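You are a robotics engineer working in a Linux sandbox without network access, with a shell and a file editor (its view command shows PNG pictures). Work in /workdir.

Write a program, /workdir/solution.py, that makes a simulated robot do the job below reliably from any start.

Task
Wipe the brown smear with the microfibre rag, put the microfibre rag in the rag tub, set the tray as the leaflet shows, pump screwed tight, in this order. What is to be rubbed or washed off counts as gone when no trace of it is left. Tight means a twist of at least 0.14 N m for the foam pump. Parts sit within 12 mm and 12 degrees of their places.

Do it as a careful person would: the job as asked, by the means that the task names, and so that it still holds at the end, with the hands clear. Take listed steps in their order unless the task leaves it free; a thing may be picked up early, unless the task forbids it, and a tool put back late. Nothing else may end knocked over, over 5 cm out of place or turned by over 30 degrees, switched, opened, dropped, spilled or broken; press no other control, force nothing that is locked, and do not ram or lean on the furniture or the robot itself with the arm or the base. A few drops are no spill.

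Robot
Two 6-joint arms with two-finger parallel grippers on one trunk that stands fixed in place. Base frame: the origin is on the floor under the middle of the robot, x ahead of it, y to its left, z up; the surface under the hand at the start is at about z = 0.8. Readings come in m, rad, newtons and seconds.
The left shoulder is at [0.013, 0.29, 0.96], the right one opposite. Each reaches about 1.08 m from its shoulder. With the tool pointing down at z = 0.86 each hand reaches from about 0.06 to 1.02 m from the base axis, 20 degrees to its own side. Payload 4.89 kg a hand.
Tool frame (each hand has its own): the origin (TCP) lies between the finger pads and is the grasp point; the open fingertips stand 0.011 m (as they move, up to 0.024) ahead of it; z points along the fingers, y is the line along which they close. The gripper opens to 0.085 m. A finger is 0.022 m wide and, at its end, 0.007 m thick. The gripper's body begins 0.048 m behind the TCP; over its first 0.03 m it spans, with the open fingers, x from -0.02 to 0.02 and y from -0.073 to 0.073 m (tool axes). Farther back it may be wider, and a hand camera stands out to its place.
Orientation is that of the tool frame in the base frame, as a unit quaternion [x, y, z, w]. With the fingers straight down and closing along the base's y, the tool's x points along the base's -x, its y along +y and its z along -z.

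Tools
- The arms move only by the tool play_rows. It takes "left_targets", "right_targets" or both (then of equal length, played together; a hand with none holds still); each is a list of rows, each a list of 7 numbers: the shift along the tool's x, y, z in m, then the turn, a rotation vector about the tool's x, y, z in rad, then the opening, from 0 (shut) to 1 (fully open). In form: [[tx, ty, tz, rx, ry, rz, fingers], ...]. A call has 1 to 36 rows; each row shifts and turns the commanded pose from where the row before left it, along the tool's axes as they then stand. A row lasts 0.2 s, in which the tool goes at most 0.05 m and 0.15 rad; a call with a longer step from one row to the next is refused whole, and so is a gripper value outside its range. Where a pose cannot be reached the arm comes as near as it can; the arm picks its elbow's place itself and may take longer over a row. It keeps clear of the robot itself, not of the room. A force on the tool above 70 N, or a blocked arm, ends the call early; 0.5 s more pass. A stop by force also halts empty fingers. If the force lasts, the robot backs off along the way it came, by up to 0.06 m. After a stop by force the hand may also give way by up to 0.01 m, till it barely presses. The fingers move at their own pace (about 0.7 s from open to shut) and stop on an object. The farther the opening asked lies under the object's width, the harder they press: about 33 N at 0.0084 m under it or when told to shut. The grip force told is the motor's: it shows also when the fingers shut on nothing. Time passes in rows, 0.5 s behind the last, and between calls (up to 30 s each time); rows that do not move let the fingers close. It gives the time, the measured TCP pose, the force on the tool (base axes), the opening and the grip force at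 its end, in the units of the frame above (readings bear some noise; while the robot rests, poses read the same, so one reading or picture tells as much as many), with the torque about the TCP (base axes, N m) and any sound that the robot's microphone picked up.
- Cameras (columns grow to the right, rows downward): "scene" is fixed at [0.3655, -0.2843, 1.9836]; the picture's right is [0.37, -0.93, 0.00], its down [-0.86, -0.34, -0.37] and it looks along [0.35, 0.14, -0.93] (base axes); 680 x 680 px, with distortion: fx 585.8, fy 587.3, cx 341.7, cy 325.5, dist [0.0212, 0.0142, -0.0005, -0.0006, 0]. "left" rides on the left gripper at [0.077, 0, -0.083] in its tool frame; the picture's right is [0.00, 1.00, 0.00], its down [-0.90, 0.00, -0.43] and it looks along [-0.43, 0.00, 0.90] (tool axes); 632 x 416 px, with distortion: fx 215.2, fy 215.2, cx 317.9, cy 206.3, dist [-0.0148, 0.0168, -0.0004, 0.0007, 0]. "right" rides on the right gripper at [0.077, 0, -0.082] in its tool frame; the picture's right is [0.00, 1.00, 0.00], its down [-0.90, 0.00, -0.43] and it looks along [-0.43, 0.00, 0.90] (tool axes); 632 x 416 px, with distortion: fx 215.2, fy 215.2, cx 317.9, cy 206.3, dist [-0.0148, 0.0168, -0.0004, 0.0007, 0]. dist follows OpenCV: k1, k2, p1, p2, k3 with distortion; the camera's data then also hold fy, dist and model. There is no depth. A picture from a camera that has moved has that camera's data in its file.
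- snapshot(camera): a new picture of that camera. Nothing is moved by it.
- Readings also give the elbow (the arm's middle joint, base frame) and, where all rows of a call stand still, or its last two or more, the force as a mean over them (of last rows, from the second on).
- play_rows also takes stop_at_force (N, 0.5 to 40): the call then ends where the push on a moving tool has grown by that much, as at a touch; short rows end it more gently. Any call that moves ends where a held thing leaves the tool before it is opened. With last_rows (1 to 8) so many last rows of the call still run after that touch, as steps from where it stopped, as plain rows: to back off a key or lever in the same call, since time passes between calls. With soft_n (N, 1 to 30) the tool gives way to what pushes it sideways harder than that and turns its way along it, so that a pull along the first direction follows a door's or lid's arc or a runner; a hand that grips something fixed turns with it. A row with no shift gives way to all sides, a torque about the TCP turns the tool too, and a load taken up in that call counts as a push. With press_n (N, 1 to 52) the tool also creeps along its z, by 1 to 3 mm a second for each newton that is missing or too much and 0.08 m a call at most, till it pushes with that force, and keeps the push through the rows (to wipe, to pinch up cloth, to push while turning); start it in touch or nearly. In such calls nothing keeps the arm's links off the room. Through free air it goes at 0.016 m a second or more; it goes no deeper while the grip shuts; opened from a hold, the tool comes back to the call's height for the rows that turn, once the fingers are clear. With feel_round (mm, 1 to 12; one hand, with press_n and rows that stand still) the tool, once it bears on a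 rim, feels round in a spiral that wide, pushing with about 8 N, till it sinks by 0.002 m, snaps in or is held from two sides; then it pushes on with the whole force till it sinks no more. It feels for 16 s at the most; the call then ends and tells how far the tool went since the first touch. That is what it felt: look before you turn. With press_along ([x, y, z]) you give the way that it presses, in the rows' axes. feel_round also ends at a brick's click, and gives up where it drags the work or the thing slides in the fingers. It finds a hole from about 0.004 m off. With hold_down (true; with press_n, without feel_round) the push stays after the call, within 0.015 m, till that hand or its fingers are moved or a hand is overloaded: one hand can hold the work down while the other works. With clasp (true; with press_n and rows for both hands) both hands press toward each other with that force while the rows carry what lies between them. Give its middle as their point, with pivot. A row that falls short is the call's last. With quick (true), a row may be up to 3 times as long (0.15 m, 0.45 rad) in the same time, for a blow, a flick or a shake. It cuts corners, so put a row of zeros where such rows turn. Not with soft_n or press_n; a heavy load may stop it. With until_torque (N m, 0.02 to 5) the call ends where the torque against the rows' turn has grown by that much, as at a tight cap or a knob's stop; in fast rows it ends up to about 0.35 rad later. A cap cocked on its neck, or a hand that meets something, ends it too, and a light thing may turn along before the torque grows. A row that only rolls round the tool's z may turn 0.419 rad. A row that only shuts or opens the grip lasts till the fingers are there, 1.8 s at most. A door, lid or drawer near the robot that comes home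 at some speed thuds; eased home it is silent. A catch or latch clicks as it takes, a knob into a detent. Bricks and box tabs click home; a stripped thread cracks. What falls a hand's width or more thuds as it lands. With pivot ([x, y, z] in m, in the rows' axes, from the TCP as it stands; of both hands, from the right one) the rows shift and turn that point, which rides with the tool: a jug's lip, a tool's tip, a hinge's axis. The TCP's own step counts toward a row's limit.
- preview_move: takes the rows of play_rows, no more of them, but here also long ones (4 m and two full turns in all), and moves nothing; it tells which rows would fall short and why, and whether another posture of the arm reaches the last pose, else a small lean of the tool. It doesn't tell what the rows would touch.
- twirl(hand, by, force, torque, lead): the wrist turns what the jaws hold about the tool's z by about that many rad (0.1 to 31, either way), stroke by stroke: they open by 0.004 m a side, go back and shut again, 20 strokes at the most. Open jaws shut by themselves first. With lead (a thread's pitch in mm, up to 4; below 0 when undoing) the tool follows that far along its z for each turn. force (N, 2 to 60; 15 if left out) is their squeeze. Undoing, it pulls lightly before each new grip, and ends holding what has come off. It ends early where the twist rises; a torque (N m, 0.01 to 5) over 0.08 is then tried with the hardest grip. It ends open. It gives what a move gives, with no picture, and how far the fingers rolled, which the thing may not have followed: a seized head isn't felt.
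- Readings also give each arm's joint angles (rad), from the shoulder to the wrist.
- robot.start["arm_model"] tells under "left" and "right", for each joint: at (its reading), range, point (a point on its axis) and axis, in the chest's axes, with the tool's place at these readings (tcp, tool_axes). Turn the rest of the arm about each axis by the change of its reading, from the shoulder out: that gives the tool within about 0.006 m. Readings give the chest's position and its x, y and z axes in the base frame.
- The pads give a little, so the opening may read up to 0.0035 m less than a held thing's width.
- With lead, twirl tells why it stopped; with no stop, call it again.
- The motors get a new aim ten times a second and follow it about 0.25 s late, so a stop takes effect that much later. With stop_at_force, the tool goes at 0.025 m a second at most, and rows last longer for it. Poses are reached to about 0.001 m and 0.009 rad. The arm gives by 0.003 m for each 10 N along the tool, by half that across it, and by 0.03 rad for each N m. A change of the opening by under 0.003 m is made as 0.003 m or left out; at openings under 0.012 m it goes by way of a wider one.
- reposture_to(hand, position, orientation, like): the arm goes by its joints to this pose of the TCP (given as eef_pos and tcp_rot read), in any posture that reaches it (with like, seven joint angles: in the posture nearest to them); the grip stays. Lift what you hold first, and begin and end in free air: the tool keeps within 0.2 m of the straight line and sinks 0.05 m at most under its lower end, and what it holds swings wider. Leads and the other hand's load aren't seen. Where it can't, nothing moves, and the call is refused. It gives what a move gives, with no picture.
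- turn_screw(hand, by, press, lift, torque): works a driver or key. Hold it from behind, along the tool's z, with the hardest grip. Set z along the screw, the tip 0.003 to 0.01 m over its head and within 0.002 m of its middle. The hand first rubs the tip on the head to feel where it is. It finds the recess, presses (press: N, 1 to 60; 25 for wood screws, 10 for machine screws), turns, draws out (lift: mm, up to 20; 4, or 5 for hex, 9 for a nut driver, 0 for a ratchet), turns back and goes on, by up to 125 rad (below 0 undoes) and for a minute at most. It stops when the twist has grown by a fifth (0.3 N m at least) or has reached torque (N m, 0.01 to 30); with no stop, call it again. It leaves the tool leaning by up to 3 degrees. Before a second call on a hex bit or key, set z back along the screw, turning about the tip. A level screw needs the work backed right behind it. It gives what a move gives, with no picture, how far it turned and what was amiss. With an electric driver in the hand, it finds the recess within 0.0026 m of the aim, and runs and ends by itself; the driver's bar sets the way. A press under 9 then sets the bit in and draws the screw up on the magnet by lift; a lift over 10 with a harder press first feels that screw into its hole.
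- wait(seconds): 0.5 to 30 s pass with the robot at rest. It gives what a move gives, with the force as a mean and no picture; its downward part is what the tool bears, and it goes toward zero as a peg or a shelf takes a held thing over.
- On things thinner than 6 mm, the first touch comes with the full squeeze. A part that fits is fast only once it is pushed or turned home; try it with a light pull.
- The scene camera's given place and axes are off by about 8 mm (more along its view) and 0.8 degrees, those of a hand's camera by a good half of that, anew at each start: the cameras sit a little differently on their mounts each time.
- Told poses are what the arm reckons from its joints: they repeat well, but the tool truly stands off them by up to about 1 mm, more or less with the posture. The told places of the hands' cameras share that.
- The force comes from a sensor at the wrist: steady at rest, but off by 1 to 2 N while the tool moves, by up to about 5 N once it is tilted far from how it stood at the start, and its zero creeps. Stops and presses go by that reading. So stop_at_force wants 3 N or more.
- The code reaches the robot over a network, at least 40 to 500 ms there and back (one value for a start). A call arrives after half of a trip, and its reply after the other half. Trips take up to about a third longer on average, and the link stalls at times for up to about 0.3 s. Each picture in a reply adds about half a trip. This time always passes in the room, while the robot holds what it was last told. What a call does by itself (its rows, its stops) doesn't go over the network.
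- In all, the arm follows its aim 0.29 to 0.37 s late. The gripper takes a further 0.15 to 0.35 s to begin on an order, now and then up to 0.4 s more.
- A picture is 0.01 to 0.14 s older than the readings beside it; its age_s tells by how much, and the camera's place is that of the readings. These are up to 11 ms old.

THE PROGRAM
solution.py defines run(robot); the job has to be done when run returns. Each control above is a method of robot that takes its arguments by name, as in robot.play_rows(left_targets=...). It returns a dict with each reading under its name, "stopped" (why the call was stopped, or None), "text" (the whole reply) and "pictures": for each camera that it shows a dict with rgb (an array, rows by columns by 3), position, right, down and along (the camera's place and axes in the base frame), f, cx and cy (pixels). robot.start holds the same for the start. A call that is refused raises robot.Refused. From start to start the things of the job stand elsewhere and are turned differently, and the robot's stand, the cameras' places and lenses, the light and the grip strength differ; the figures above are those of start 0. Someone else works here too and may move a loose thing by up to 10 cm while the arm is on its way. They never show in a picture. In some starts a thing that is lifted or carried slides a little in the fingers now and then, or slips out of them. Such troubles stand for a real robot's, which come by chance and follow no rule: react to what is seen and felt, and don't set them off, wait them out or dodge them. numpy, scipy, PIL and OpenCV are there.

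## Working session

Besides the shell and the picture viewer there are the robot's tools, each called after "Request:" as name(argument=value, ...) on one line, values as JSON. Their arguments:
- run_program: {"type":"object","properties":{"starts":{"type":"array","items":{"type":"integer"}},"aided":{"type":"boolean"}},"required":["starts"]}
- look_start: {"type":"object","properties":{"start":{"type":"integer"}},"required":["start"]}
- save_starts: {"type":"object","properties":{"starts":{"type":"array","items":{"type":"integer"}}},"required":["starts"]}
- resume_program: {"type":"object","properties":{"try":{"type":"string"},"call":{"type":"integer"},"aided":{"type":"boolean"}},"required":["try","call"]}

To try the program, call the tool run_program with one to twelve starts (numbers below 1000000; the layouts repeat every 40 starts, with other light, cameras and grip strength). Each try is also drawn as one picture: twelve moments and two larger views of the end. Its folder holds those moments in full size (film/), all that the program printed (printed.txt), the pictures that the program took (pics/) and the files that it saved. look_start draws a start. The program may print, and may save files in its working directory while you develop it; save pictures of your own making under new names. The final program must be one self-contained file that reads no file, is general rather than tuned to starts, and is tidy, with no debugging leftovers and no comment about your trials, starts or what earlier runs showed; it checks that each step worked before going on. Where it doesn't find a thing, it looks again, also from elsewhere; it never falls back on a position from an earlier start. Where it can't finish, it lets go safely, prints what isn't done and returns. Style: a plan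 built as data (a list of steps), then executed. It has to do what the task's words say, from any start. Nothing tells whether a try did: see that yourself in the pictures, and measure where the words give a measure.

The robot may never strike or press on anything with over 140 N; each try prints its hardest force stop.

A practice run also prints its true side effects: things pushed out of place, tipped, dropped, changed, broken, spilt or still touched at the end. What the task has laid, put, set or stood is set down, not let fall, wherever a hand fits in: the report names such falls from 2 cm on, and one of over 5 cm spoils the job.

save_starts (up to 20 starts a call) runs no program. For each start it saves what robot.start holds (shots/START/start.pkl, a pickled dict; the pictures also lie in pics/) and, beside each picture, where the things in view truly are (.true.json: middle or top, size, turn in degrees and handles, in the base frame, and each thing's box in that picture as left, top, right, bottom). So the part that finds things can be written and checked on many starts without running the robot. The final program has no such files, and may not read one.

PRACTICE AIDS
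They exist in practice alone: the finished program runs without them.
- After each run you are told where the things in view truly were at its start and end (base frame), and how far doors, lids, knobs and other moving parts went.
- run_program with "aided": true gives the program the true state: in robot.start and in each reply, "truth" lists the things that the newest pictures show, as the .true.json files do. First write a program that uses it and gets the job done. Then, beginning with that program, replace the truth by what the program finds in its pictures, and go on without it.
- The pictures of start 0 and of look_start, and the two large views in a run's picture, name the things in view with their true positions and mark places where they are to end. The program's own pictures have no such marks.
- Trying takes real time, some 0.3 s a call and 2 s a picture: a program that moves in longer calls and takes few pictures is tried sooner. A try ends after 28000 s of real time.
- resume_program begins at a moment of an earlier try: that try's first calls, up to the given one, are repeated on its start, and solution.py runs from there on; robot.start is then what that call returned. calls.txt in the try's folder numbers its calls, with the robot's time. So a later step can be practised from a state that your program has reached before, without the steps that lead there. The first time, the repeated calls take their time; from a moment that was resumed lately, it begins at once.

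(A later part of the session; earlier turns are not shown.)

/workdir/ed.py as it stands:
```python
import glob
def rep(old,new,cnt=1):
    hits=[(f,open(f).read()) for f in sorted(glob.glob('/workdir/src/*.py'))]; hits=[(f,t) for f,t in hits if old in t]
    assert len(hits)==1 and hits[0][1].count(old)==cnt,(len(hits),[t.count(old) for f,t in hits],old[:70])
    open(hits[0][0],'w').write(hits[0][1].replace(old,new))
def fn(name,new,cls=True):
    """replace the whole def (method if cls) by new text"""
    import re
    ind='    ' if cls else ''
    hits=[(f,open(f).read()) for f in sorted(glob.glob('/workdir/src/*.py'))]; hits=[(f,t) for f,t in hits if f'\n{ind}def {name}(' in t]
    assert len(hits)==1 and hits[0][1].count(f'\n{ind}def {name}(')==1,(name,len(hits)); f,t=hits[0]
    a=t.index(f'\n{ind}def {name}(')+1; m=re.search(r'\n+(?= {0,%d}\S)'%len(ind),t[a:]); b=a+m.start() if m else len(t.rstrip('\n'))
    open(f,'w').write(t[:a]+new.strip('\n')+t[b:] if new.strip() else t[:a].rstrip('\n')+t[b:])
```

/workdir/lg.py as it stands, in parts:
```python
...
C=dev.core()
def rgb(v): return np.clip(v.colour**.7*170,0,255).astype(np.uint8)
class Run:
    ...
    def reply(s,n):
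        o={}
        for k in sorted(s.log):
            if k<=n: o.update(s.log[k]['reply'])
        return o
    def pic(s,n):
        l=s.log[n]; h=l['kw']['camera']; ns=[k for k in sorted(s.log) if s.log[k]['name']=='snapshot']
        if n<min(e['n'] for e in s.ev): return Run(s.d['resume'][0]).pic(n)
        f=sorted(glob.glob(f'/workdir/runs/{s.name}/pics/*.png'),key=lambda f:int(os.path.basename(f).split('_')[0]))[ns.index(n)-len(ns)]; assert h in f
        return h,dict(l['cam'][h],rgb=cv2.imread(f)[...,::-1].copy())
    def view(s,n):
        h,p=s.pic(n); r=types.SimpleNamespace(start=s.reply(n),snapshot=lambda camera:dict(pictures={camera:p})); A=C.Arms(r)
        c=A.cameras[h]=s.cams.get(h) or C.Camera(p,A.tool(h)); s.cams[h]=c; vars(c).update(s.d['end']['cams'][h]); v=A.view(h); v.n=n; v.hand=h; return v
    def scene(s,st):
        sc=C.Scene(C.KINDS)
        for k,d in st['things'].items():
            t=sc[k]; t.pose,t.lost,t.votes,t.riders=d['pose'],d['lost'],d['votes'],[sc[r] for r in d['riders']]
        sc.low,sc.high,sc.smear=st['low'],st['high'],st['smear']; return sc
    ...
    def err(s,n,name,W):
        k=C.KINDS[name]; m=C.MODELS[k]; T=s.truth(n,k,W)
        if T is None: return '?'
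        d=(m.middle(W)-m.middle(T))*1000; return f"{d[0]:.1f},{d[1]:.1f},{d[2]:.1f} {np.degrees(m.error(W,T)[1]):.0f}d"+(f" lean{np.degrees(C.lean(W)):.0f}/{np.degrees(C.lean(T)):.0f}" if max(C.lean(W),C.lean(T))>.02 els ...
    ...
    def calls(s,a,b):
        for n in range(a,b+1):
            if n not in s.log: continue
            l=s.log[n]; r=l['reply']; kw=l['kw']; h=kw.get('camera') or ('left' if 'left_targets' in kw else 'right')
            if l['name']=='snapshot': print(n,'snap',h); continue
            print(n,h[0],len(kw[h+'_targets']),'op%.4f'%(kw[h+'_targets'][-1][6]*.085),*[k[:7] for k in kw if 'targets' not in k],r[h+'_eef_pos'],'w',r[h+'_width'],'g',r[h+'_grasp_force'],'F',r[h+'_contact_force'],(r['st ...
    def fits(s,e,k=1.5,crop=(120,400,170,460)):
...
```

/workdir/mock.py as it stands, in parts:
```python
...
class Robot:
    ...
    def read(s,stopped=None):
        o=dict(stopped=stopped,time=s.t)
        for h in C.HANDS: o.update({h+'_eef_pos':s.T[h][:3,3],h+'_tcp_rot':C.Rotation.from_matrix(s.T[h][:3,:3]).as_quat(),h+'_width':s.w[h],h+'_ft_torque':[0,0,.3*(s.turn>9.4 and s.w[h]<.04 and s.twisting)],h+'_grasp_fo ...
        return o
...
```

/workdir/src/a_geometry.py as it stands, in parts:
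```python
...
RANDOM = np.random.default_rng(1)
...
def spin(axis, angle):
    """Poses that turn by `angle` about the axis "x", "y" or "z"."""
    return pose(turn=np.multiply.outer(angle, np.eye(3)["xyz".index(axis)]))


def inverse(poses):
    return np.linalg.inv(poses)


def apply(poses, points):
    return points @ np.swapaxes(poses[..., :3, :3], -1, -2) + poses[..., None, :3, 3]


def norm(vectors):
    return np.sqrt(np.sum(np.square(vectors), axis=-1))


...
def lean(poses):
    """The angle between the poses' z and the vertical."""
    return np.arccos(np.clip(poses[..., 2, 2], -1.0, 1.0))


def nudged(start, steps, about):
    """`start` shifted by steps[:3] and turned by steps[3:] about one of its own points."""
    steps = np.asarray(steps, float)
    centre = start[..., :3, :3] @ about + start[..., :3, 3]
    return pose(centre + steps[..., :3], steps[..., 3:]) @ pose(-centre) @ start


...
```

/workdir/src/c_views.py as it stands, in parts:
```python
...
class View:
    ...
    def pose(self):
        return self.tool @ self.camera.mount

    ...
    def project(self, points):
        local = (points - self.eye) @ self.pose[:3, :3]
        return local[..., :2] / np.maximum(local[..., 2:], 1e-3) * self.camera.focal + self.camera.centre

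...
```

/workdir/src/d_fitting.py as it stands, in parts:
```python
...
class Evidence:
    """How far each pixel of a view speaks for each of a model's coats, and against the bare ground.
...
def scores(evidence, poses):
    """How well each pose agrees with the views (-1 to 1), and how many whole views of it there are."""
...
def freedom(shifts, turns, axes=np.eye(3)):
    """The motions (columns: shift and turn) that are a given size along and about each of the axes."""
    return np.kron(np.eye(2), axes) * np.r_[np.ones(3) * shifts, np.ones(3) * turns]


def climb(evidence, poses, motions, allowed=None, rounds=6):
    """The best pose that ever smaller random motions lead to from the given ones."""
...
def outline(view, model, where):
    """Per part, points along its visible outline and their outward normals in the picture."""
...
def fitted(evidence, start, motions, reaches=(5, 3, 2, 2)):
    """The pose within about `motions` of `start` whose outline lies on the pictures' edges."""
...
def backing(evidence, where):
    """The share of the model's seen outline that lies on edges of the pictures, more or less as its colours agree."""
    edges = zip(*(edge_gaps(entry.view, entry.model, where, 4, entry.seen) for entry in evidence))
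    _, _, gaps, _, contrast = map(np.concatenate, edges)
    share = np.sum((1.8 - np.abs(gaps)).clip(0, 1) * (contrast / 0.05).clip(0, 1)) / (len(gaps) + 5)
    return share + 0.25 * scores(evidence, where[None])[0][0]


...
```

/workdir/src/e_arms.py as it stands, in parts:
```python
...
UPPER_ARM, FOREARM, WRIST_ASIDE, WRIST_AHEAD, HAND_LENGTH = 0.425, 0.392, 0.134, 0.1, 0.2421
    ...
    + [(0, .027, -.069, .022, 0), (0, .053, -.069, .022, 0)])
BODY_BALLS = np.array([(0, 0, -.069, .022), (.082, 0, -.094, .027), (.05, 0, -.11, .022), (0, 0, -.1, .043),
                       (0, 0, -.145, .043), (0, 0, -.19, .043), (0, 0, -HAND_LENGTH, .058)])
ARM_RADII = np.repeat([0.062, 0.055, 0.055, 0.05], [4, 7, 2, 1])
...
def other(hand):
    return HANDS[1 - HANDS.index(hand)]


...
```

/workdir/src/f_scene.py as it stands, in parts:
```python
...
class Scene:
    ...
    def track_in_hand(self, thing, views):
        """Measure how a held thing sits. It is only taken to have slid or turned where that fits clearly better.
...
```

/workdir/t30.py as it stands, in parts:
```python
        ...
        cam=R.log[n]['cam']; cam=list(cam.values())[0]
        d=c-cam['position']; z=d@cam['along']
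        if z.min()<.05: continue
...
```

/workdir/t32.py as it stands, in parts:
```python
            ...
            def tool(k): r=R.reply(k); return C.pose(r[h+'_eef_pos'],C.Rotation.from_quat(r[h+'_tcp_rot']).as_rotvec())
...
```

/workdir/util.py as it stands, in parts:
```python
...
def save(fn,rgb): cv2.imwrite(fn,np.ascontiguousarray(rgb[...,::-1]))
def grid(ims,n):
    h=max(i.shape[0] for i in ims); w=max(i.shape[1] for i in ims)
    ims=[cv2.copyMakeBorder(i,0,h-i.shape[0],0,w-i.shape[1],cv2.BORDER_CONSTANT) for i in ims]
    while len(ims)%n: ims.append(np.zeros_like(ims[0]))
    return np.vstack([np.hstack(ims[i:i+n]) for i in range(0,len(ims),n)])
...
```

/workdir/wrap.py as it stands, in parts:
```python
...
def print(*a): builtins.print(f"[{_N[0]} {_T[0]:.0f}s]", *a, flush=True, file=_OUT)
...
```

View /workdir/v/a.png

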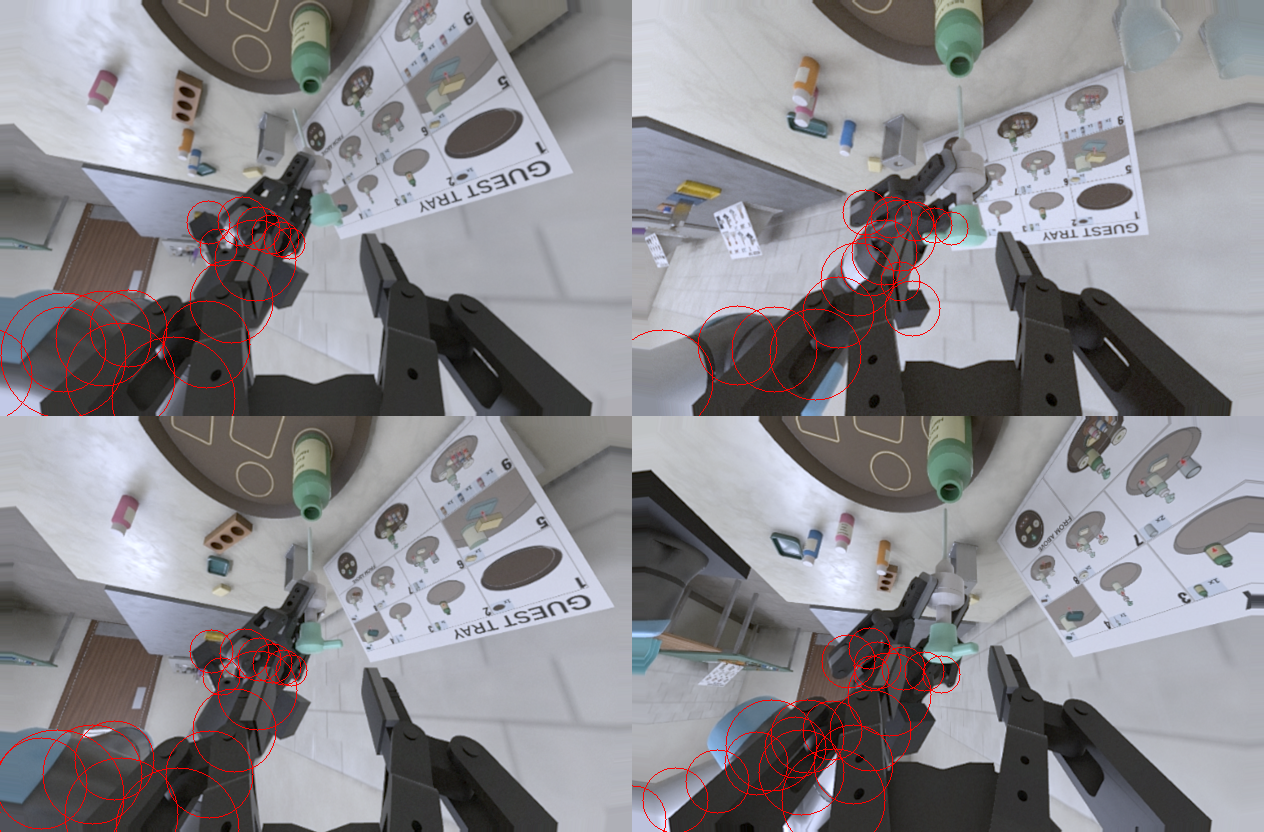

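View /workdir/runs/029_start1067/film/09_520s.png

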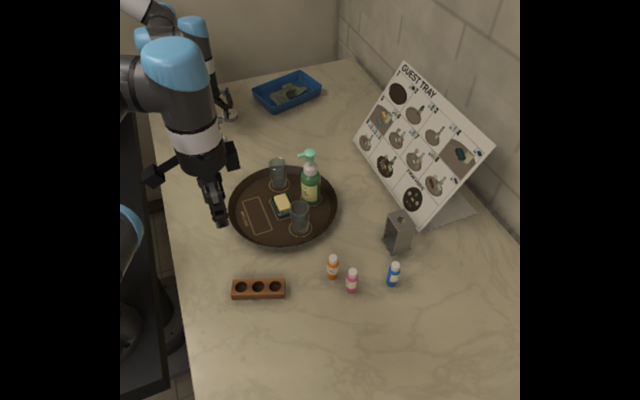

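```bash
cd /workdir && cat src/d_fitting.py
```

```text
# ------------------------------------------------------------------ finding models in pictures

WELL_BACKED, UNBACKED = 0.5, 0.32


def silhouette(view, part, where):
    """The part's corners that lie on its outline in the picture, in their order, and their pixels."""
    pixels = view.project(apply(where, part.corners)).clip(-4000, 4000)
    order = cv2.convexHull(pixels.astype(np.float32), returnPoints=False)[:, 0]
    return part.corners[order], pixels[order]


def covered(view, placed, grow=1):
    """The pixels that the given (part, pose) pairs take up, unless they lie behind the camera."""
    mask = np.zeros(view.camera.shape, np.uint8)
    for part, where in placed:
        if np.any((apply(where, part.corners) - view.eye) @ view.pose[:3, 2] > 0):
            cv2.fillConvexPoly(mask, silhouette(view, part, where)[1].round().astype(np.int32), 1)
    return cv2.dilate(mask, np.ones((2 * grow + 1,) * 2, np.uint8)) > 0


class Evidence:
    """How far each pixel of a view speaks for each of a model's coats, and against the bare ground.

    Pixels that are `masked` tell nothing, but water the rest down by the share `doubt`.
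    """

    def __init__(self, view, model, masked=False, doubt=0.0):
        self.view, self.model = view, model
        self.seen = ~(view.unseen | masked)
        heeded = self.seen + doubt * (masked & ~view.unseen)
        layers = []
        for coat in model.coats:
            own = view.chance(coat)
            ground = view.chance([paint for paint in GROUND if paint not in coat] or GROUND[:1])
            layers.append((own - ground - 0.25 * (1 - own - ground)) * self.seen)
        layers += [heeded, view.chance([model.key]) * self.seen, self.seen]
        self.percents = np.pad([(100 * layer).astype(np.int8) for layer in layers], ((0, 0), (1, 1), (1, 1)))

    def read(self, layers, rows, columns):
        """The evidence of a coat, or else whether a pixel is heeded (-3), key-coloured (-2) or seen (-1)."""
        return self.percents[layers, rows, columns] / 100

    def look_up(self, poses, points, normals):
        """For points of the model: how squarely they face the camera, and their rows and columns."""
        camera = self.view.camera
        relative = inverse(self.view.pose) @ poses
        local = apply(relative, points)
        facing = -np.sum(normals @ np.swapaxes(relative[:, :3, :3], 1, 2) * local, -1) / norm(local)
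        pixels = local[..., :2] / np.maximum(local[..., 2:], 1e-3) * camera.focal + camera.centre + 1.5
        return (facing, pixels[..., 1].clip(0, camera.shape[0] + 1).astype(int),
                pixels[..., 0].clip(0, camera.shape[1] + 1).astype(int))

    def sums(self, poses):
        """Per pose and coat, with the halo last: the summed evidence, the seen weight, the whole weight."""
        model = self.model
        facing, rows, columns = self.look_up(poses, model.points, model.normals)
        weight, groups = facing.clip(0), np.eye(len(model.coats))[model.coat_of]
        body = [(weight * value) @ groups for value in (
            self.read(model.coat_of, rows, columns), self.read(-3, rows, columns), 1.0)]
        facing, rows, columns = self.look_up(poses, model.halo, model.halo_normals)
        weight = (1 - np.abs(facing) / 0.35).clip(0)
        halo = [(weight * value).sum(1) for value in (self.read(-2, rows, columns), self.read(-1, rows, columns), 1.0)]
        return np.stack([np.c_[b, h] for b, h in zip(body, halo)])


def scores(evidence, poses):
    """How well each pose agrees with the views (-1 to 1), and how many whole views of it there are."""
    sums = [entry.sums(poses) for entry in evidence]
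    sight = sum(entry[1, :, :-1].sum(1) / entry[2, :, :-1].sum(1) for entry in sums)
    value, seen, whole = sum(sums)
    means = value / (seen + 0.25 * whole / len(evidence) + 1e-6) * 1.25 ** (1 / np.maximum(sight, 1))[:, None]
    weights = np.sqrt(whole[:, :-1] + 1.0)
    return np.sum(means[:, :-1] * weights, 1) / weights.sum(1) - means[:, -1], sight


def proposals(evidence, rests, level, count=250):
    """Poses that put some key-coloured point of the model on a pixel of that colour."""
    model, view = evidence.model, evidence.view
    strength = blurred(view.chance([model.key]) * evidence.seen, 1.0)
    strength = (strength > 0.35) * strength / np.sqrt(cv2.blur(strength, (31, 31)) + 0.01)
    if not strength.any():
        return np.zeros((0, 4, 4))
    total = np.cumsum(strength.ravel(), dtype=float)
    pixels = view.camera.pixels.reshape(-1, 2)[np.searchsorted(total, RANDOM.random(count) * total[-1])]
    keyed = np.array([model.key in coat for coat in model.coats])[model.coat_of]
    poses = spin("z", RANDOM.uniform(-np.pi, np.pi, count)) @ rests[RANDOM.integers(len(rests), size=count)]
    points = apply(poses, RANDOM.choice(model.points[keyed], count)[:, None])[:, 0]
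    return pose(view.on_level(pixels, level + points[:, 2]) - points) @ poses


def freedom(shifts, turns, axes=np.eye(3)):
    """The motions (columns: shift and turn) that are a given size along and about each of the axes."""
    return np.kron(np.eye(2), axes) * np.r_[np.ones(3) * shifts, np.ones(3) * turns]


def climb(evidence, poses, motions, allowed=None, rounds=6):
    """The best pose that ever smaller random motions lead to from the given ones."""
    def rate(tried):
        return scores(evidence, tried)[0] - (0 if allowed is None else 2 * ~allowed(tried))

    values = rate(poses)
    for k in range(rounds):
        keep = np.argsort(-values)[:max(3, 24 >> k)]
        steps = 0.7 ** k * RANDOM.normal(size=(240 // len(keep), len(keep), 6)) @ motions.T
        steps[0] = 0
        tried = nudged(poses[keep], steps, evidence[0].model.centre)
        values = rate(tried.reshape(-1, 4, 4)).reshape(steps.shape[:2])
        poses, values = tried[values.argmax(0), np.arange(len(keep))], values.max(0)
    return poses[values.argmax()]


ROUND = np.linspace(0, 2 * np.pi, 180, endpoint=False)
SPOKES = np.c_[np.cos(ROUND), np.sin(ROUND), 0 * ROUND]
APART = np.abs(wrap(ROUND - ROUND[:, None]))


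def label_votes(evidence, where):
    """For each angle round a labelled thing, how well a view agrees with its label being centred there."""
    radius, low, high, span = evidence.model.label
    points = radius * SPOKES + np.linspace(low + 0.004, high - 0.004, 9)[:, None, None] * UP
    facing, rows, columns = evidence.look_up(where[None], points.reshape(-1, 3), np.tile(SPOKES, (9, 1)))
    paper = np.pad(evidence.view.chance(LABEL_PAINTS) * evidence.seen, 1)[rows, columns]
    votes = ((facing - 0.3).clip(0) * (paper - evidence.read(-2, rows, columns))).reshape(9, -1).mean(0)
    return ((np.radians(span) - APART) / ROUND[1] + 0.5).clip(0, 1) @ votes


def nozzle_votes(evidence, where):
    """For each angle round the pump, how well a view agrees with its nozzle pointing there."""
    points = (np.linspace(0.021, 0.032, 5)[:, None, None] * SPOKES + NOZZLE_HEIGHT * UP).reshape(-1, 3)
    _, rows, columns = evidence.look_up(where[None], points, points)
    key, seen = evidence.read(slice(-2, None), rows, columns)
    eye = apply(inverse(where), evidence.view.eye[None])[0]
    hidden = np.any([part.screens(eye, points, 10.0 if "mint" in part.paints else 1.0, 0.002)
                     for part in evidence.model.solids[:-1]], axis=0)
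    sunken = apply(where, points)[:, 2] < COUNTER + 0.001
    votes = (~hidden * (key - 0.35 * seen) - 2 * sunken).reshape(5, -1).mean(0) - 0.1 * (SPOKES @ where[2, :3]).clip(0)
    return (APART < NOZZLE_SPAN) @ votes


def front_of(votes):
    """The angle that the votes speak for, and the doubt in it."""
    belief = np.exp((votes - votes.max()) / 0.25)
    mean = belief @ np.exp(1j * ROUND) / belief.sum()
    offsets = wrap(ROUND - np.angle(mean))
    return ROUND[np.argmax(belief * (2 - np.abs(offsets).clip(max=1)))], np.sqrt(belief @ offsets ** 2 / belief.sum())


def outline(view, model, where):
    """Per part, points along its visible outline and their outward normals in the picture."""
    eye = apply(inverse(where), view.eye[None])[0]
    for part in model.parts:
        towards = eye - part.middle[:3, 3]
        if part.role == "bulk" or (part.flat and towards @ part.middle[:3, 2] < 0.25 * norm(towards)):
            continue
        corners, pixels = silhouette(view, part, where)
        if len(corners) < 3:
            continue
        sides = np.roll(pixels, -1, 0) - pixels
        ends = np.r_[0, np.cumsum(norm(sides))]
        along = np.linspace(0, ends[-1], int(np.clip(ends[-1] / 2.5, 6, 150)), endpoint=False)
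        k = np.searchsorted(ends, along, side="right") - 1
        share = ((along - ends[k]) / norm(sides)[k])[:, None]
        points = corners[k] * (1 - share) + np.roll(corners, -1, 0)[k] * share
        keep = np.ones(len(points), bool)
        for other in model.solids:
            if other is not part and not part.flat:
                keep &= ~other.screens(eye, points, 10.0 if other.paints[0] == part.paints[0] else 1.0)
        if keep.any():
            yield part, points[keep], (sides[k] @ [[0, -1], [1, 0]] / norm(sides)[k, None])[keep]


def edge_gaps(view, model, where, reach, seen):
    """Match a model's outline to the edges within `reach` pixels of it.

    Gives the outline's seen points, the pixels that each moves outward per metre along the
    base axes, the pixels by which it should, the trust in that, and the edge's contrast over the grain.
    """
    offsets = np.arange(-reach - 2, reach + 2.1, 0.5)
    found = [(np.zeros((0, 3)), np.zeros((0, 3)), np.zeros(0), np.zeros(0), np.zeros(0))]
    for part, points, normals in outline(view, model, where):
        points = apply(where, points)
        grid = view.project(points)[:, None] + offsets[:, None] * normals[:, None]

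        def profile(image):
            return sum(sampled(image, grid + k * normals[:, None, ::-1] * [1, -1]) for k in (-1, 0, 1)) / 3

        colour = profile(view.colour)
        if part.role == "line":
            light = colour.mean(-1) * (1 if part.paints == ("gold",) else -1)
            sharpness = 2 * light[:, 4:-4] - light[:, :-8] - light[:, 8:]
            merit = (light[:, 4:-4] - np.maximum(light[:, :-8], light[:, 8:])) / 0.12
        else:
            sharpness = norm(colour[:, 6:-2] - colour[:, 2:-6])
            own = profile(view.chance(part.paints))
            merit = (0.25 + 0.75 * (own[:, :-8] - own[:, 8:])).clip(0) * np.sqrt(sharpness / 0.15)
        rows = np.arange(len(points))[:, None]
        k = np.argmax(merit * (1 - 0.3 * np.abs(offsets[4:-4]) / reach), 1)[:, None]
        trust = merit[rows, k][:, 0].clip(0, 1) ** 2
        near = (k + np.arange(-2, 3)).clip(1, merit.shape[1] - 2)
        k = near[rows, sharpness[rows, near].argmax(1)[:, None]]
        before, peak, after = sharpness[rows, k + np.arange(-1, 2)].T
        bend = np.minimum(before - 2 * peak + after, -1e-6)
        gaps = offsets[4:-4][k[:, 0]] + (0.25 * (before - after) / bend).clip(-0.3, 0.3)
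        keep = sampled(seen.view(np.uint8), grid[rows, k + [0, 4, 8]]).min(1) > 0
        local = (points - view.eye) @ view.pose[:3, :3]
        across = normals * view.camera.focal / local[:, 2:]
        pulls = np.c_[across, -np.sum(across * local[:, :2], 1) / local[:, 2]] @ view.pose[:3, :3].T
        found.append([column[keep] for column in (points, pulls, gaps, trust, peak - 1.5 * view.grain)])
    return [np.concatenate(column) for column in zip(*found)]


def balance(edges, reach, about):
    """The normal equations for a shift and a turn about a point that would close the gaps."""
    points, pulls, gaps, trust, _ = edges
    rows = np.c_[pulls, np.cross(points - about, pulls)]
    weights = trust / (1 + (gaps / (0.3 * reach)) ** 2) ** 2 / 3.0
    return rows.T @ (weights[:, None] * rows), rows.T @ (weights * gaps)


def fitted(evidence, start, motions, reaches=(5, 3, 2, 2)):
    """The pose within about `motions` of `start` whose outline lies on the pictures' edges."""
    where, moved, model = start, np.zeros(6), evidence[0].model
    for reach in reaches:
        edges = zip(*(edge_gaps(entry.view, model, where, reach, entry.seen) for entry in evidence))
        stiffness, force = balance(map(np.concatenate, edges), reach, model.middle(where))
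        step = np.linalg.solve(motions.T @ stiffness @ motions + np.eye(6), motions.T @ force - moved)
        moved += step
        where = nudged(where, motions @ step, model.centre)
    return where


def backing(evidence, where):
    """The share of the model's seen outline that lies on edges of the pictures, more or less as its colours agree."""
    edges = zip(*(edge_gaps(entry.view, entry.model, where, 4, entry.seen) for entry in evidence))
    _, _, gaps, _, contrast = map(np.concatenate, edges)
    share = np.sum((1.8 - np.abs(gaps)).clip(0, 1) * (contrast / 0.05).clip(0, 1)) / (len(gaps) + 5)
    return share + 0.25 * scores(evidence, where[None])[0][0]


def best_fit(evidence, starts, motions, reaches, favour=0.0):
    """The best backed of the fits from several poses, and its backing. The first pose may be favoured."""
    fits = []
    for start in starts:
        where = fitted(evidence, start, motions, reaches)
        fits.append((where, backing(evidence, where)))
        if fits[-1][1] + favour > 0.85:
            break
    return max(fits, key=lambda fit: fit[1] + favour * (fit is fits[0]))


def marks_aligned(views, tray):
    """The tray's pose turned to where its printed marks show best."""
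    turned = tray @ spin("z", np.radians(np.arange(-30, 31, 3)) - heading(tray[:3, 0]))
    return max(turned, key=lambda where: sum(
        edge_gaps(view, MODELS["tray"], where, 2, ~view.unseen)[3].sum() for view in views))


def calibrate(views, tray):
    """Correct the cameras' mounts by their views of the tray and of their own open finger pads."""
    cameras = list(dict.fromkeys(view.camera for view in views))
    slack = np.concatenate([[.02, .02, 1e-4, 1e-4, 1e-4, .2]] + [np.repeat([.006, .008], 3)] * len(cameras)
                           + [np.repeat([5e-4, 1.2e-3], 3)] * len(views))
    state = np.zeros(len(slack))
    tools, start = [view.tool for view in views], tray
    for reach in (14, 9, 6, 4, 3, 2, 2, 2):
        stiffness, force = np.diag(slack ** -2.0), -state / slack ** 2
        for k, view in enumerate(views):
            mount = 6 + 6 * cameras.index(view.camera) + np.arange(6)
            stray = 6 + 6 * len(cameras) + 6 * k + np.arange(6)
            for model, where, unseen in ((MODELS["tray"], tray, view.unseen),
                                         (OPEN_PADS, view.tool, view.camera.blind)):
                motion = np.zeros((6, len(slack)))
                motion[:, mount] = -np.kron(np.eye(2), view.pose[:3, :3])
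                if where is tray:
                    motion[:, stray] = -np.eye(6)
                    motion[:, :6] = np.eye(6)
                    motion[:3, 5] = np.cross(UP, view.eye - tray[:3, 3])
                matrix, vector = balance(edge_gaps(view, model, where, reach, ~unseen), reach, view.eye)
                stiffness += motion.T @ matrix @ motion
                force += motion.T @ vector
        state += np.linalg.solve(stiffness, force)
        steps = state.reshape(-1, 6)
        tray = nudged(start, steps[0], np.zeros(3))
        for camera, step in zip(cameras, steps[1:]):
            camera.mount = camera.told_mount @ pose(step[:3], step[3:])
        for view, tool, step in zip(views, tools, steps[1 + len(cameras):]):
            view.tool = nudged(tool, step, view.camera.mount[:3, 3])
            view.mask_robot()
    return tray
```

```bash
cd /workdir && export OMP_NUM_THREADS=1 && python - <<'EOF'
from lg import *
import glob
cands=[]
for d in sorted(glob.glob('runs/029*')+glob.glob('runs/028*')):
    R=Run(d.split('/')[1])
    for n,l in R.log.items():
        if l['name']=='snapshot':
            h=l['kw']['camera']; o=C.other(h); r=l['reply']; c=l['cam'][h]
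            r=R.reply(n) if o+'_eef_pos' not in r else r
            T=C.pose(r[o+'_eef_pos'],C.Rotation.from_quat(r[o+'_tcp_rot']).as_rotvec())
            p=C.apply(T,np.array([[-.05,0,-.1]]))[0]; s=p-np.array(c['position']); dist=C.norm(s); s/=dist
            x,y,z=s@c['right'],s@c['down'],s@c['along']
            if z>0.3 and abs(x/z)<1.2 and -.85<y/z<.15: cands.append((dist,abs(s@T[:3,1]),s@T[:3,0],R.name,n))
A=sorted([c for c in cands if c[1]>.8])[:2]+sorted([c for c in cands if c[2]>.6])[:2]
print(len(cands),A)
ims=[]
for c in A:
    R=Run(c[3]); v=R.view(c[4]); o=C.other(v.hand); r=R.reply(c[4]); T=C.pose(r[o+'_eef_pos'],C.Rotation.from_quat(r[o+'_tcp_rot']).as_rotvec())
    k=3; im=cv2.resize(np.clip(v.colour**.45*230,0,255).astype(np.uint8),None,fx=k,fy=k,interpolation=cv2.INTER_CUBIC)
    P=lambda p:tuple(int(a) for a in (v.project(C.apply(T,np.array([p]))[0])+.5)*k)
    if c[1]>.8:
        for x in np.arange(-.08,.11,.02):
            for z in np.arange(-.2,.01,.02): cv2.circle(im,P([x,0,z]),2+2*(abs(x)<1e-6 or abs(z+.1)<1e-6),(255,0,0),-1)
    else:
        for y in np.arange(-.08,.09,.02):
            for z in np.arange(-.2,.01,.02): cv2.circle(im,P([-.05,y,z]),2+2*(abs(y)<1e-6 or abs(z+.1)<1e-6),(255,0,0),-1)
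    cx,cy=P([0,0,-.1]); im=np.pad(im,((300,300),(300,300),(0,0)))[cy+20:cy+580,cx+20:cx+580]; ims.append(np.ascontiguousarray(im))
save('v/a.png',grid(ims,2))
EOF
```

```text
23 [(np.float64(0.1573181820423566), np.float64(0.12785307711070268), np.float64(0.8375386834080375), '029_start1072', 137), (np.float64(0.15810401559556242), np.float64(0.11661110373817585), np.float64(0.8346519093856821), '029_start1041', 276)]
```

View /workdir/v/a.png

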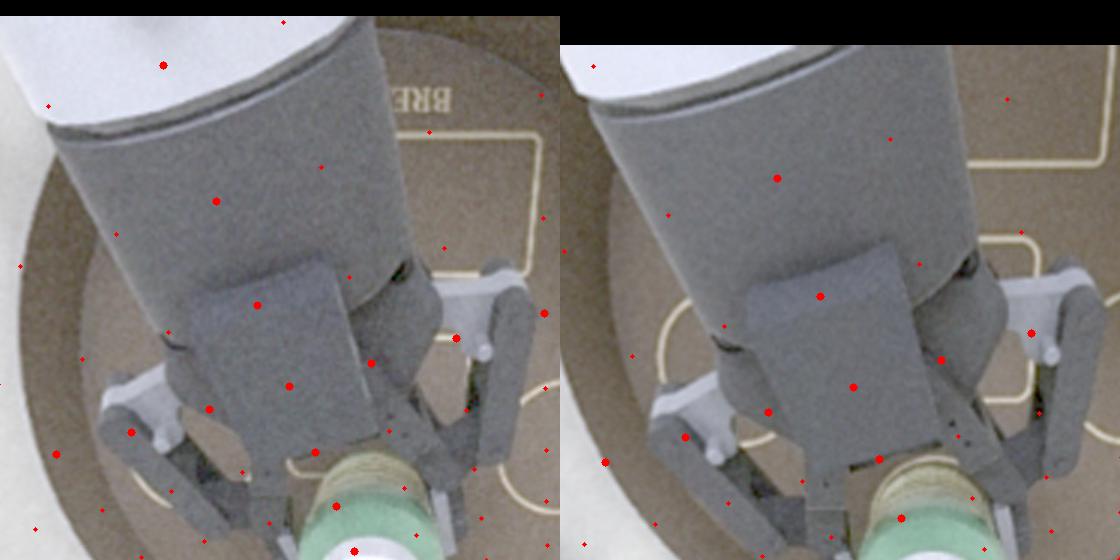

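```bash
cd /workdir && export OMP_NUM_THREADS=1 && python - <<'EOF'
from ed import *
rep('''BODY_BALLS = np.array([(0, 0, -.069, .022), (.082, 0, -.094, .027), (.05, 0, -.11, .022), (0, 0, -.1, .043),
                       (0, 0, -.145, .043), (0, 0, -.19, .043), (0, 0, -HAND_LENGTH, .058)])''',
'''BODY_BALLS = np.array([(0, 0, -.069, .022), (.082, 0, -.094, .027), (.05, 0, -.11, .022), (-.044, 0, -.1, .027),
                       (0, 0, -.1, .043), (0, 0, -.145, .043), (0, 0, -.19, .043), (0, 0, -HAND_LENGTH, .058)])''')
EOF
cat > t35.py <<'EOF'
"""replay of the two-view in-hand fits of the pump"""
from lg import *
import time
np.set_printoptions(precision=3,suppress=True,linewidth=200)
ims=[]
for d in sorted(sum([glob.glob(f'runs/{a}*/log.pkl') for a in sys.argv[1:]],[])):
    R=Run(d.split('/')[1])
    for e in R.ev:
        if e['what']=='track_in_hand' and e['thing']=='pump' and R.log[e['n']]['name']!='snapshot':
            ns=[k for k in sorted(R.log) if k<=e['n'] and R.log[k]['name']=='snapshot'][-2:]
            vs=[R.view(n) for n in ns]; sc=R.scene(e['state']); p=sc['pump']; p0=p.pose; t0=time.time()
            if vs[0].hand==vs[1].hand: continue
            ev=[C.Evidence(v,p.model) for v in vs]
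            sc.track_in_hand(p,vs)
            print(R.name,e['n'],'old back %.2f score %.2f lean %.1f'%(C.backing(ev,e['after']),C.scores(ev,e['after'][None])[0][0],np.degrees(C.lean(e['after']))),'| new %.2f %.2f lean %.1f'%(C.backing(ev,p.pose),C.scores(ev,p.pose[None])[0][0],np.degrees(C.lean(p.pose))),R.err(e['n'],'pump',p.pose),'tip',((p.pose-e['after'])[:3,3]*1000).round(1),'%.1fs'%(time.time()-t0))
EOF
python t35.py 029 028; grep -n '"pump": Model' -A12 src/b_models.py; grep -n "rests" src/b_models.py
```

```text
028_start1042 164 old back 0.57 score 0.43 lean 0.8 | new 0.57 0.43 lean 0.8 -0.2,-1.2,0.9 3d tip [0. 0. 0.] 1.6s
028_start1043 150 old back 0.53 score 0.36 lean 0.7 | new 0.53 0.36 lean 0.7 -1.4,-1.3,1.7 9d tip [0. 0. 0.] 1.5s
028_start1046 132 old back 0.80 score 0.22 lean 0.7 | new 0.80 0.22 lean 0.7 -0.4,-0.2,0.5 3d tip [0. 0. 0.] 0.2s
028_start1052 118 old back 0.53 score 0.21 lean 0.2 | new 0.53 0.21 lean 0.2 0.4,0.1,-1.9 2d tip [0. 0. 0.] 1.4s
028_start1057 104 old back 0.71 score 0.41 lean 0.0 | new 0.71 0.41 lean 0.0 -0.1,-1.0,2.2 3d tip [0. 0. 0.] 0.2s
028_start1061 116 old back 0.67 score 0.23 lean 0.4 | new 0.67 0.23 lean 0.4 -2.8,-0.1,-1.1 6d tip [0. 0. 0.] 0.2s
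028_start1062 121 old back 0.48 score 0.33 lean 0.4 | new 0.48 0.33 lean 0.4 -1.5,-1.7,4.6 1d tip [0. 0. 0.] 1.4s
028_start1062 144 old back 0.47 score 0.25 lean 0.6 | new 0.47 0.25 lean 0.6 -0.5,-1.5,3.3 1d tip [0. 0. 0.] 1.4s
028_start1062 216 old back 0.62 score 0.25 lean 0.3 | new 0.62 0.25 lean 0.3 -1.3,-1.1,-0.3 11d tip [0. 0. 0.] 1.6s
028_start1066 128 old back 0.74 score 0.38 lean 0.7 | new 0.74 0.38 lean 0.7 -1.6,-2.6,-1.1 14d tip [0. 0. 0.] 0.2s
029_start1040 117 old back 0.72 score 0.30 lean 0.4 | new 0.72 0.30 lean 0.4 -0.5,-1.0,1.0 3d tip [0. 0. 0.] 0.2s
029_start1041 140 old back 0.47 score 0.15 lean 0.4 | new 0.47 0.15 lean 0.4 -0.7,9.8,-1.6 74d tip [0. 0. 0.] 1.6s
029_start1041 163 old back 0.48 score 0.21 lean 0.7 | new 0.48 0.21 lean 0.7 -1.3,10.6,-1.9 74d tip [0. 0. 0.] 1.6s
029_start1041 186 old back 0.46 score 0.26 lean 0.3 | new 0.46 0.26 lean 0.3 -1.3,10.4,-2.0 74d tip [0. 0. 0.] 1.6s
029_start1041 255 old back 0.70 score 0.26 lean 0.3 | new 0.70 0.26 lean 0.3 -0.6,-1.5,-0.5 5d tip [0. 0. 0.] 0.2s
029_start1045 117 old back 0.76 score 0.38 lean 0.9 | new 0.76 0.38 lean 0.9 -0.1,-0.2,-0.2 4d tip [0. 0. 0.] 0.2s
029_start1047 132 old back 0.70 score 0.25 lean 0.4 | new 0.70 0.25 lean 0.4 -0.1,-0.9,0.0 7d tip [0. 0. 0.] 0.2s
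029_start1047 137 old back 0.74 score 0.31 lean 0.8 | new 0.74 0.31 lean 0.8 0.3,-0.5,0.5 6d tip [0. 0. 0.] 0.2s
029_start1050 131 old back 0.70 score 0.36 lean 0.2 | new 0.70 0.36 lean 0.2 0.1,-0.1,1.4 1d tip [0. 0. 0.] 0.2s
029_start1057 106 old back 0.72 score 0.46 lean 0.2 | new 0.72 0.46 lean 0.2 0.5,-1.7,2.3 2d tip [0. 0. 0.] 0.2s
029_start1067 118 old back 0.62 score 0.43 lean 0.7 | new 0.62 0.43 lean 0.7 -0.5,-0.0,-0.7 5d tip [0. 0. 0.] 1.7s
029_start1072 116 old back 0.79 score 0.36 lean 1.7 | new 0.79 0.36 lean 1.7 -0.4,-0.1,0.2 6d lean2/0 tip [0. 0. 0.] 0.2s
164:    "pump": Model("mint", [
165-        Part("tube glass", [(0, .0022), (.07, .0022)]),
166-        Part("white card", [(.069, .004), (.078, .009), (.093, .009)]),
167-        Part("white card", [(.093, .0183), (.1145, .0183), (.119, .012)]),
168-        Part("white card", [(.119, .0063), (.137, .0063)]),
169-        Part("mint", [(.137, .0103), (.151, .0115)]),
170-        Part("mint", [(.151, .0115), (.157, .0157), (.162, .0145), (.165, .009)]),
171-        Part("mint", [(-.0345, .004), (-.01, .005)], at=shift(z=NOZZLE_HEIGHT) @ LYING)],
172-        symmetry=1, rests=[spin("y", np.radians(-78)), spin("x", np.radians(93)), spin("x", np.radians(-93))]),
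173-    "dish": Model("teal", [
174-        Part("teal", [(0, .006), (.014, .009), (.016, .008)], (.0185, .03), wall=.004),
175-        Part("teal", [(0, .005), (DISH_FLOOR, .005)], (.0185, .03), role="bulk")], symmetry=2, count=300),
176-    "soap": Model("yellow", [
71:    looks the same (0 for a round thing), and `rests` the ways it can lie other than upright.
75:    def __init__(self, key, parts, symmetry=0, rests=(), label=None, count=220):
83:        self.rests = np.array([self.grounded(rest, 0.0) for rest in (np.eye(4), *rests)])
137:                 symmetry=1, rests=[LYING], label=(.0135, .025, .057, label_span), count=200)
163:        symmetry=1, rests=[LYING], label=(.027, .016, .078, 109.5)),
172:        symmetry=1, rests=[spin("y", np.radians(-78)), spin("x", np.radians(93)), spin("x", np.radians(-93))]),
178:             (.013, .024))], symmetry=2, rests=[LYING], count=140),
179:    "glass": Model("glass", [Part("glass murk tube", [(0, .0223), (.085, .0258)], wall=.003)], rests=[spin("y", 1.53)]),
186:                   symmetry=2, rests=[LYING], count=300),
```

```bash
cd /workdir && export OMP_NUM_THREADS=1 && cat > t36.py <<'EOF'
from lg import *
np.set_printoptions(precision=3,suppress=True,linewidth=200)
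R=Run('029_start1041'); ims=[]
for n in (140,163,186):
    e=[e for e in R.ev if e['what']=='track_in_hand' and e['n']==n][0]
    vs=[R.view(n-3),R.view(n-1)]; sc=R.scene(e['state']); p=sc['pump']; ev=[C.Evidence(v,p.model) for v in vs]; tool=vs[0].tool
    about=C.apply(C.inverse(p.pose), tool[None, :3, 3])[0]
    play = C.freedom([0.002, 0.0006, 0.002], [.02, 0.03, .02], tool[:3, :3]); reaches=(6,4,3,2)
    out=[]
    for a in np.arange(-.35,.36,.05):
        st=C.nudged(p.pose,np.r_[0,0,0,a*tool[:3,1]],about); w=C.fitted(ev,st,play,reaches); out.append((C.backing(ev,w),np.degrees(C.lean(w)),a,C.scores(ev,w[None])[0][0]))
    print(np.array(out).T)
    for k in range(3):
        slides = C.RANDOM.normal(size=(400, 6)) @ C.freedom([0.006, 0, 0.006], [0, 0.2, 0], tool[:3, :3]).T
        poses=C.nudged(p.pose,slides,about)@C.spin('z',C.RANDOM.uniform(-3.14,3.14,400))
        w=C.climb(ev,poses,2*play); w=C.fitted(ev,w,play,reaches); print(C.backing(ev,w),np.degrees(C.lean(w)),C.scores(ev,w[None])[0][0],R.err(n,'pump',w))
    for v in vs:
        k=2; im=cv2.resize(rgb(v),None,fx=k,fy=k,interpolation=cv2.INTER_CUBIC)
        for W,c in ((e['after'],(0,0,255)),(w,(255,0,0))):
            for part,pts,_ in C.outline(v,p.model,W):
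                for a in (v.project(C.apply(W,pts))+.5)*k-.5:
                    if 0<=a[0]<im.shape[1] and 0<=a[1]<im.shape[0]: im[int(a[1]+.5)-1:int(a[1]+.5)+1,int(a[0]+.5)-1:int(a[0]+.5)+1]=c
        ims.append(im[100:800,400:850])
save('v/a.png',grid(ims[:2],2))
EOF
python t36.py
```

```text
[[ 0.189  0.242  0.266  0.328  0.368  0.405  0.434  0.474  0.471  0.469  0.496  0.481  0.39   0.315  0.326]
 [19.744 16.584 13.901 11.029  8.148  5.352  2.264  0.428  3.3    6.291  8.807 12.087 13.46  17.304 19.991]
 [-0.35  -0.3   -0.25  -0.2   -0.15  -0.1   -0.05  -0.     0.05   0.1    0.15   0.2    0.25   0.3    0.35 ]
 [ 0.101  0.111  0.099  0.117  0.138  0.116  0.146  0.153  0.175  0.187  0.261  0.264  0.205 -0.064 -0.087]]
0.36632923450144983 12.888595338137383 0.49739628438671496 -8.9,12.1,6.1 111d lean13/0
0.5357887709852673 11.569433176410536 0.5399778332615489 -3.4,8.5,8.0 83d lean12/0
0.5408718100434464 11.303474465776905 0.5552874400527735 -3.3,8.0,7.8 80d lean11/0
[[ 0.242  0.278  0.281  0.312  0.36   0.369  0.41   0.48   0.467  0.473  0.528  0.549  0.486  0.346  0.347]
 [19.427 16.393 13.516 10.683  7.803  4.744  1.642  0.684  3.891  6.556  9.261 12.412 13.787 17.829 20.498]
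 [-0.35  -0.3   -0.25  -0.2   -0.15  -0.1   -0.05  -0.     0.05   0.1    0.15   0.2    0.25   0.3    0.35 ]
 [ 0.16   0.138  0.113  0.162  0.178  0.163  0.187  0.212  0.228  0.235  0.364  0.398  0.3    0.035 -0.008]]
0.42659022091446025 7.622535601062637 0.5619871669809737 -6.7,9.2,9.7 89d lean8/0
0.47622487761145355 8.008565197442637 0.5841029402562914 -9.4,8.4,10.7 93d lean8/0
0.45036528446658264 13.714866384633668 0.5564643523370519 -4.0,11.4,5.8 88d lean14/0
[[ 0.277  0.275  0.306  0.329  0.398  0.39   0.419  0.458  0.451  0.443  0.49   0.54   0.564  0.42   0.399]
 [19.833 16.814 14.118 11.216  8.372  5.418  2.601  0.166  3.064  6.33   9.616 12.33  13.655 16.755 20.001]
 [-0.35  -0.3   -0.25  -0.2   -0.15  -0.1   -0.05  -0.     0.05   0.1    0.15   0.2    0.25   0.3    0.35 ]
 [ 0.195  0.178  0.217  0.227  0.242  0.244  0.257  0.264  0.268  0.264  0.362  0.427  0.419  0.167  0.114]]
0.48377156850150194 9.824144127825837 0.6136864707305735 -4.7,7.0,6.7 74d lean10/0
0.503301969664319 7.932847028438706 0.6139007270695943 -6.7,7.6,9.5 86d lean8/0
0.5638887435284203 13.825123999634688 0.587243130754327 -13.4,9.3,3.8 147d lean14/0
```

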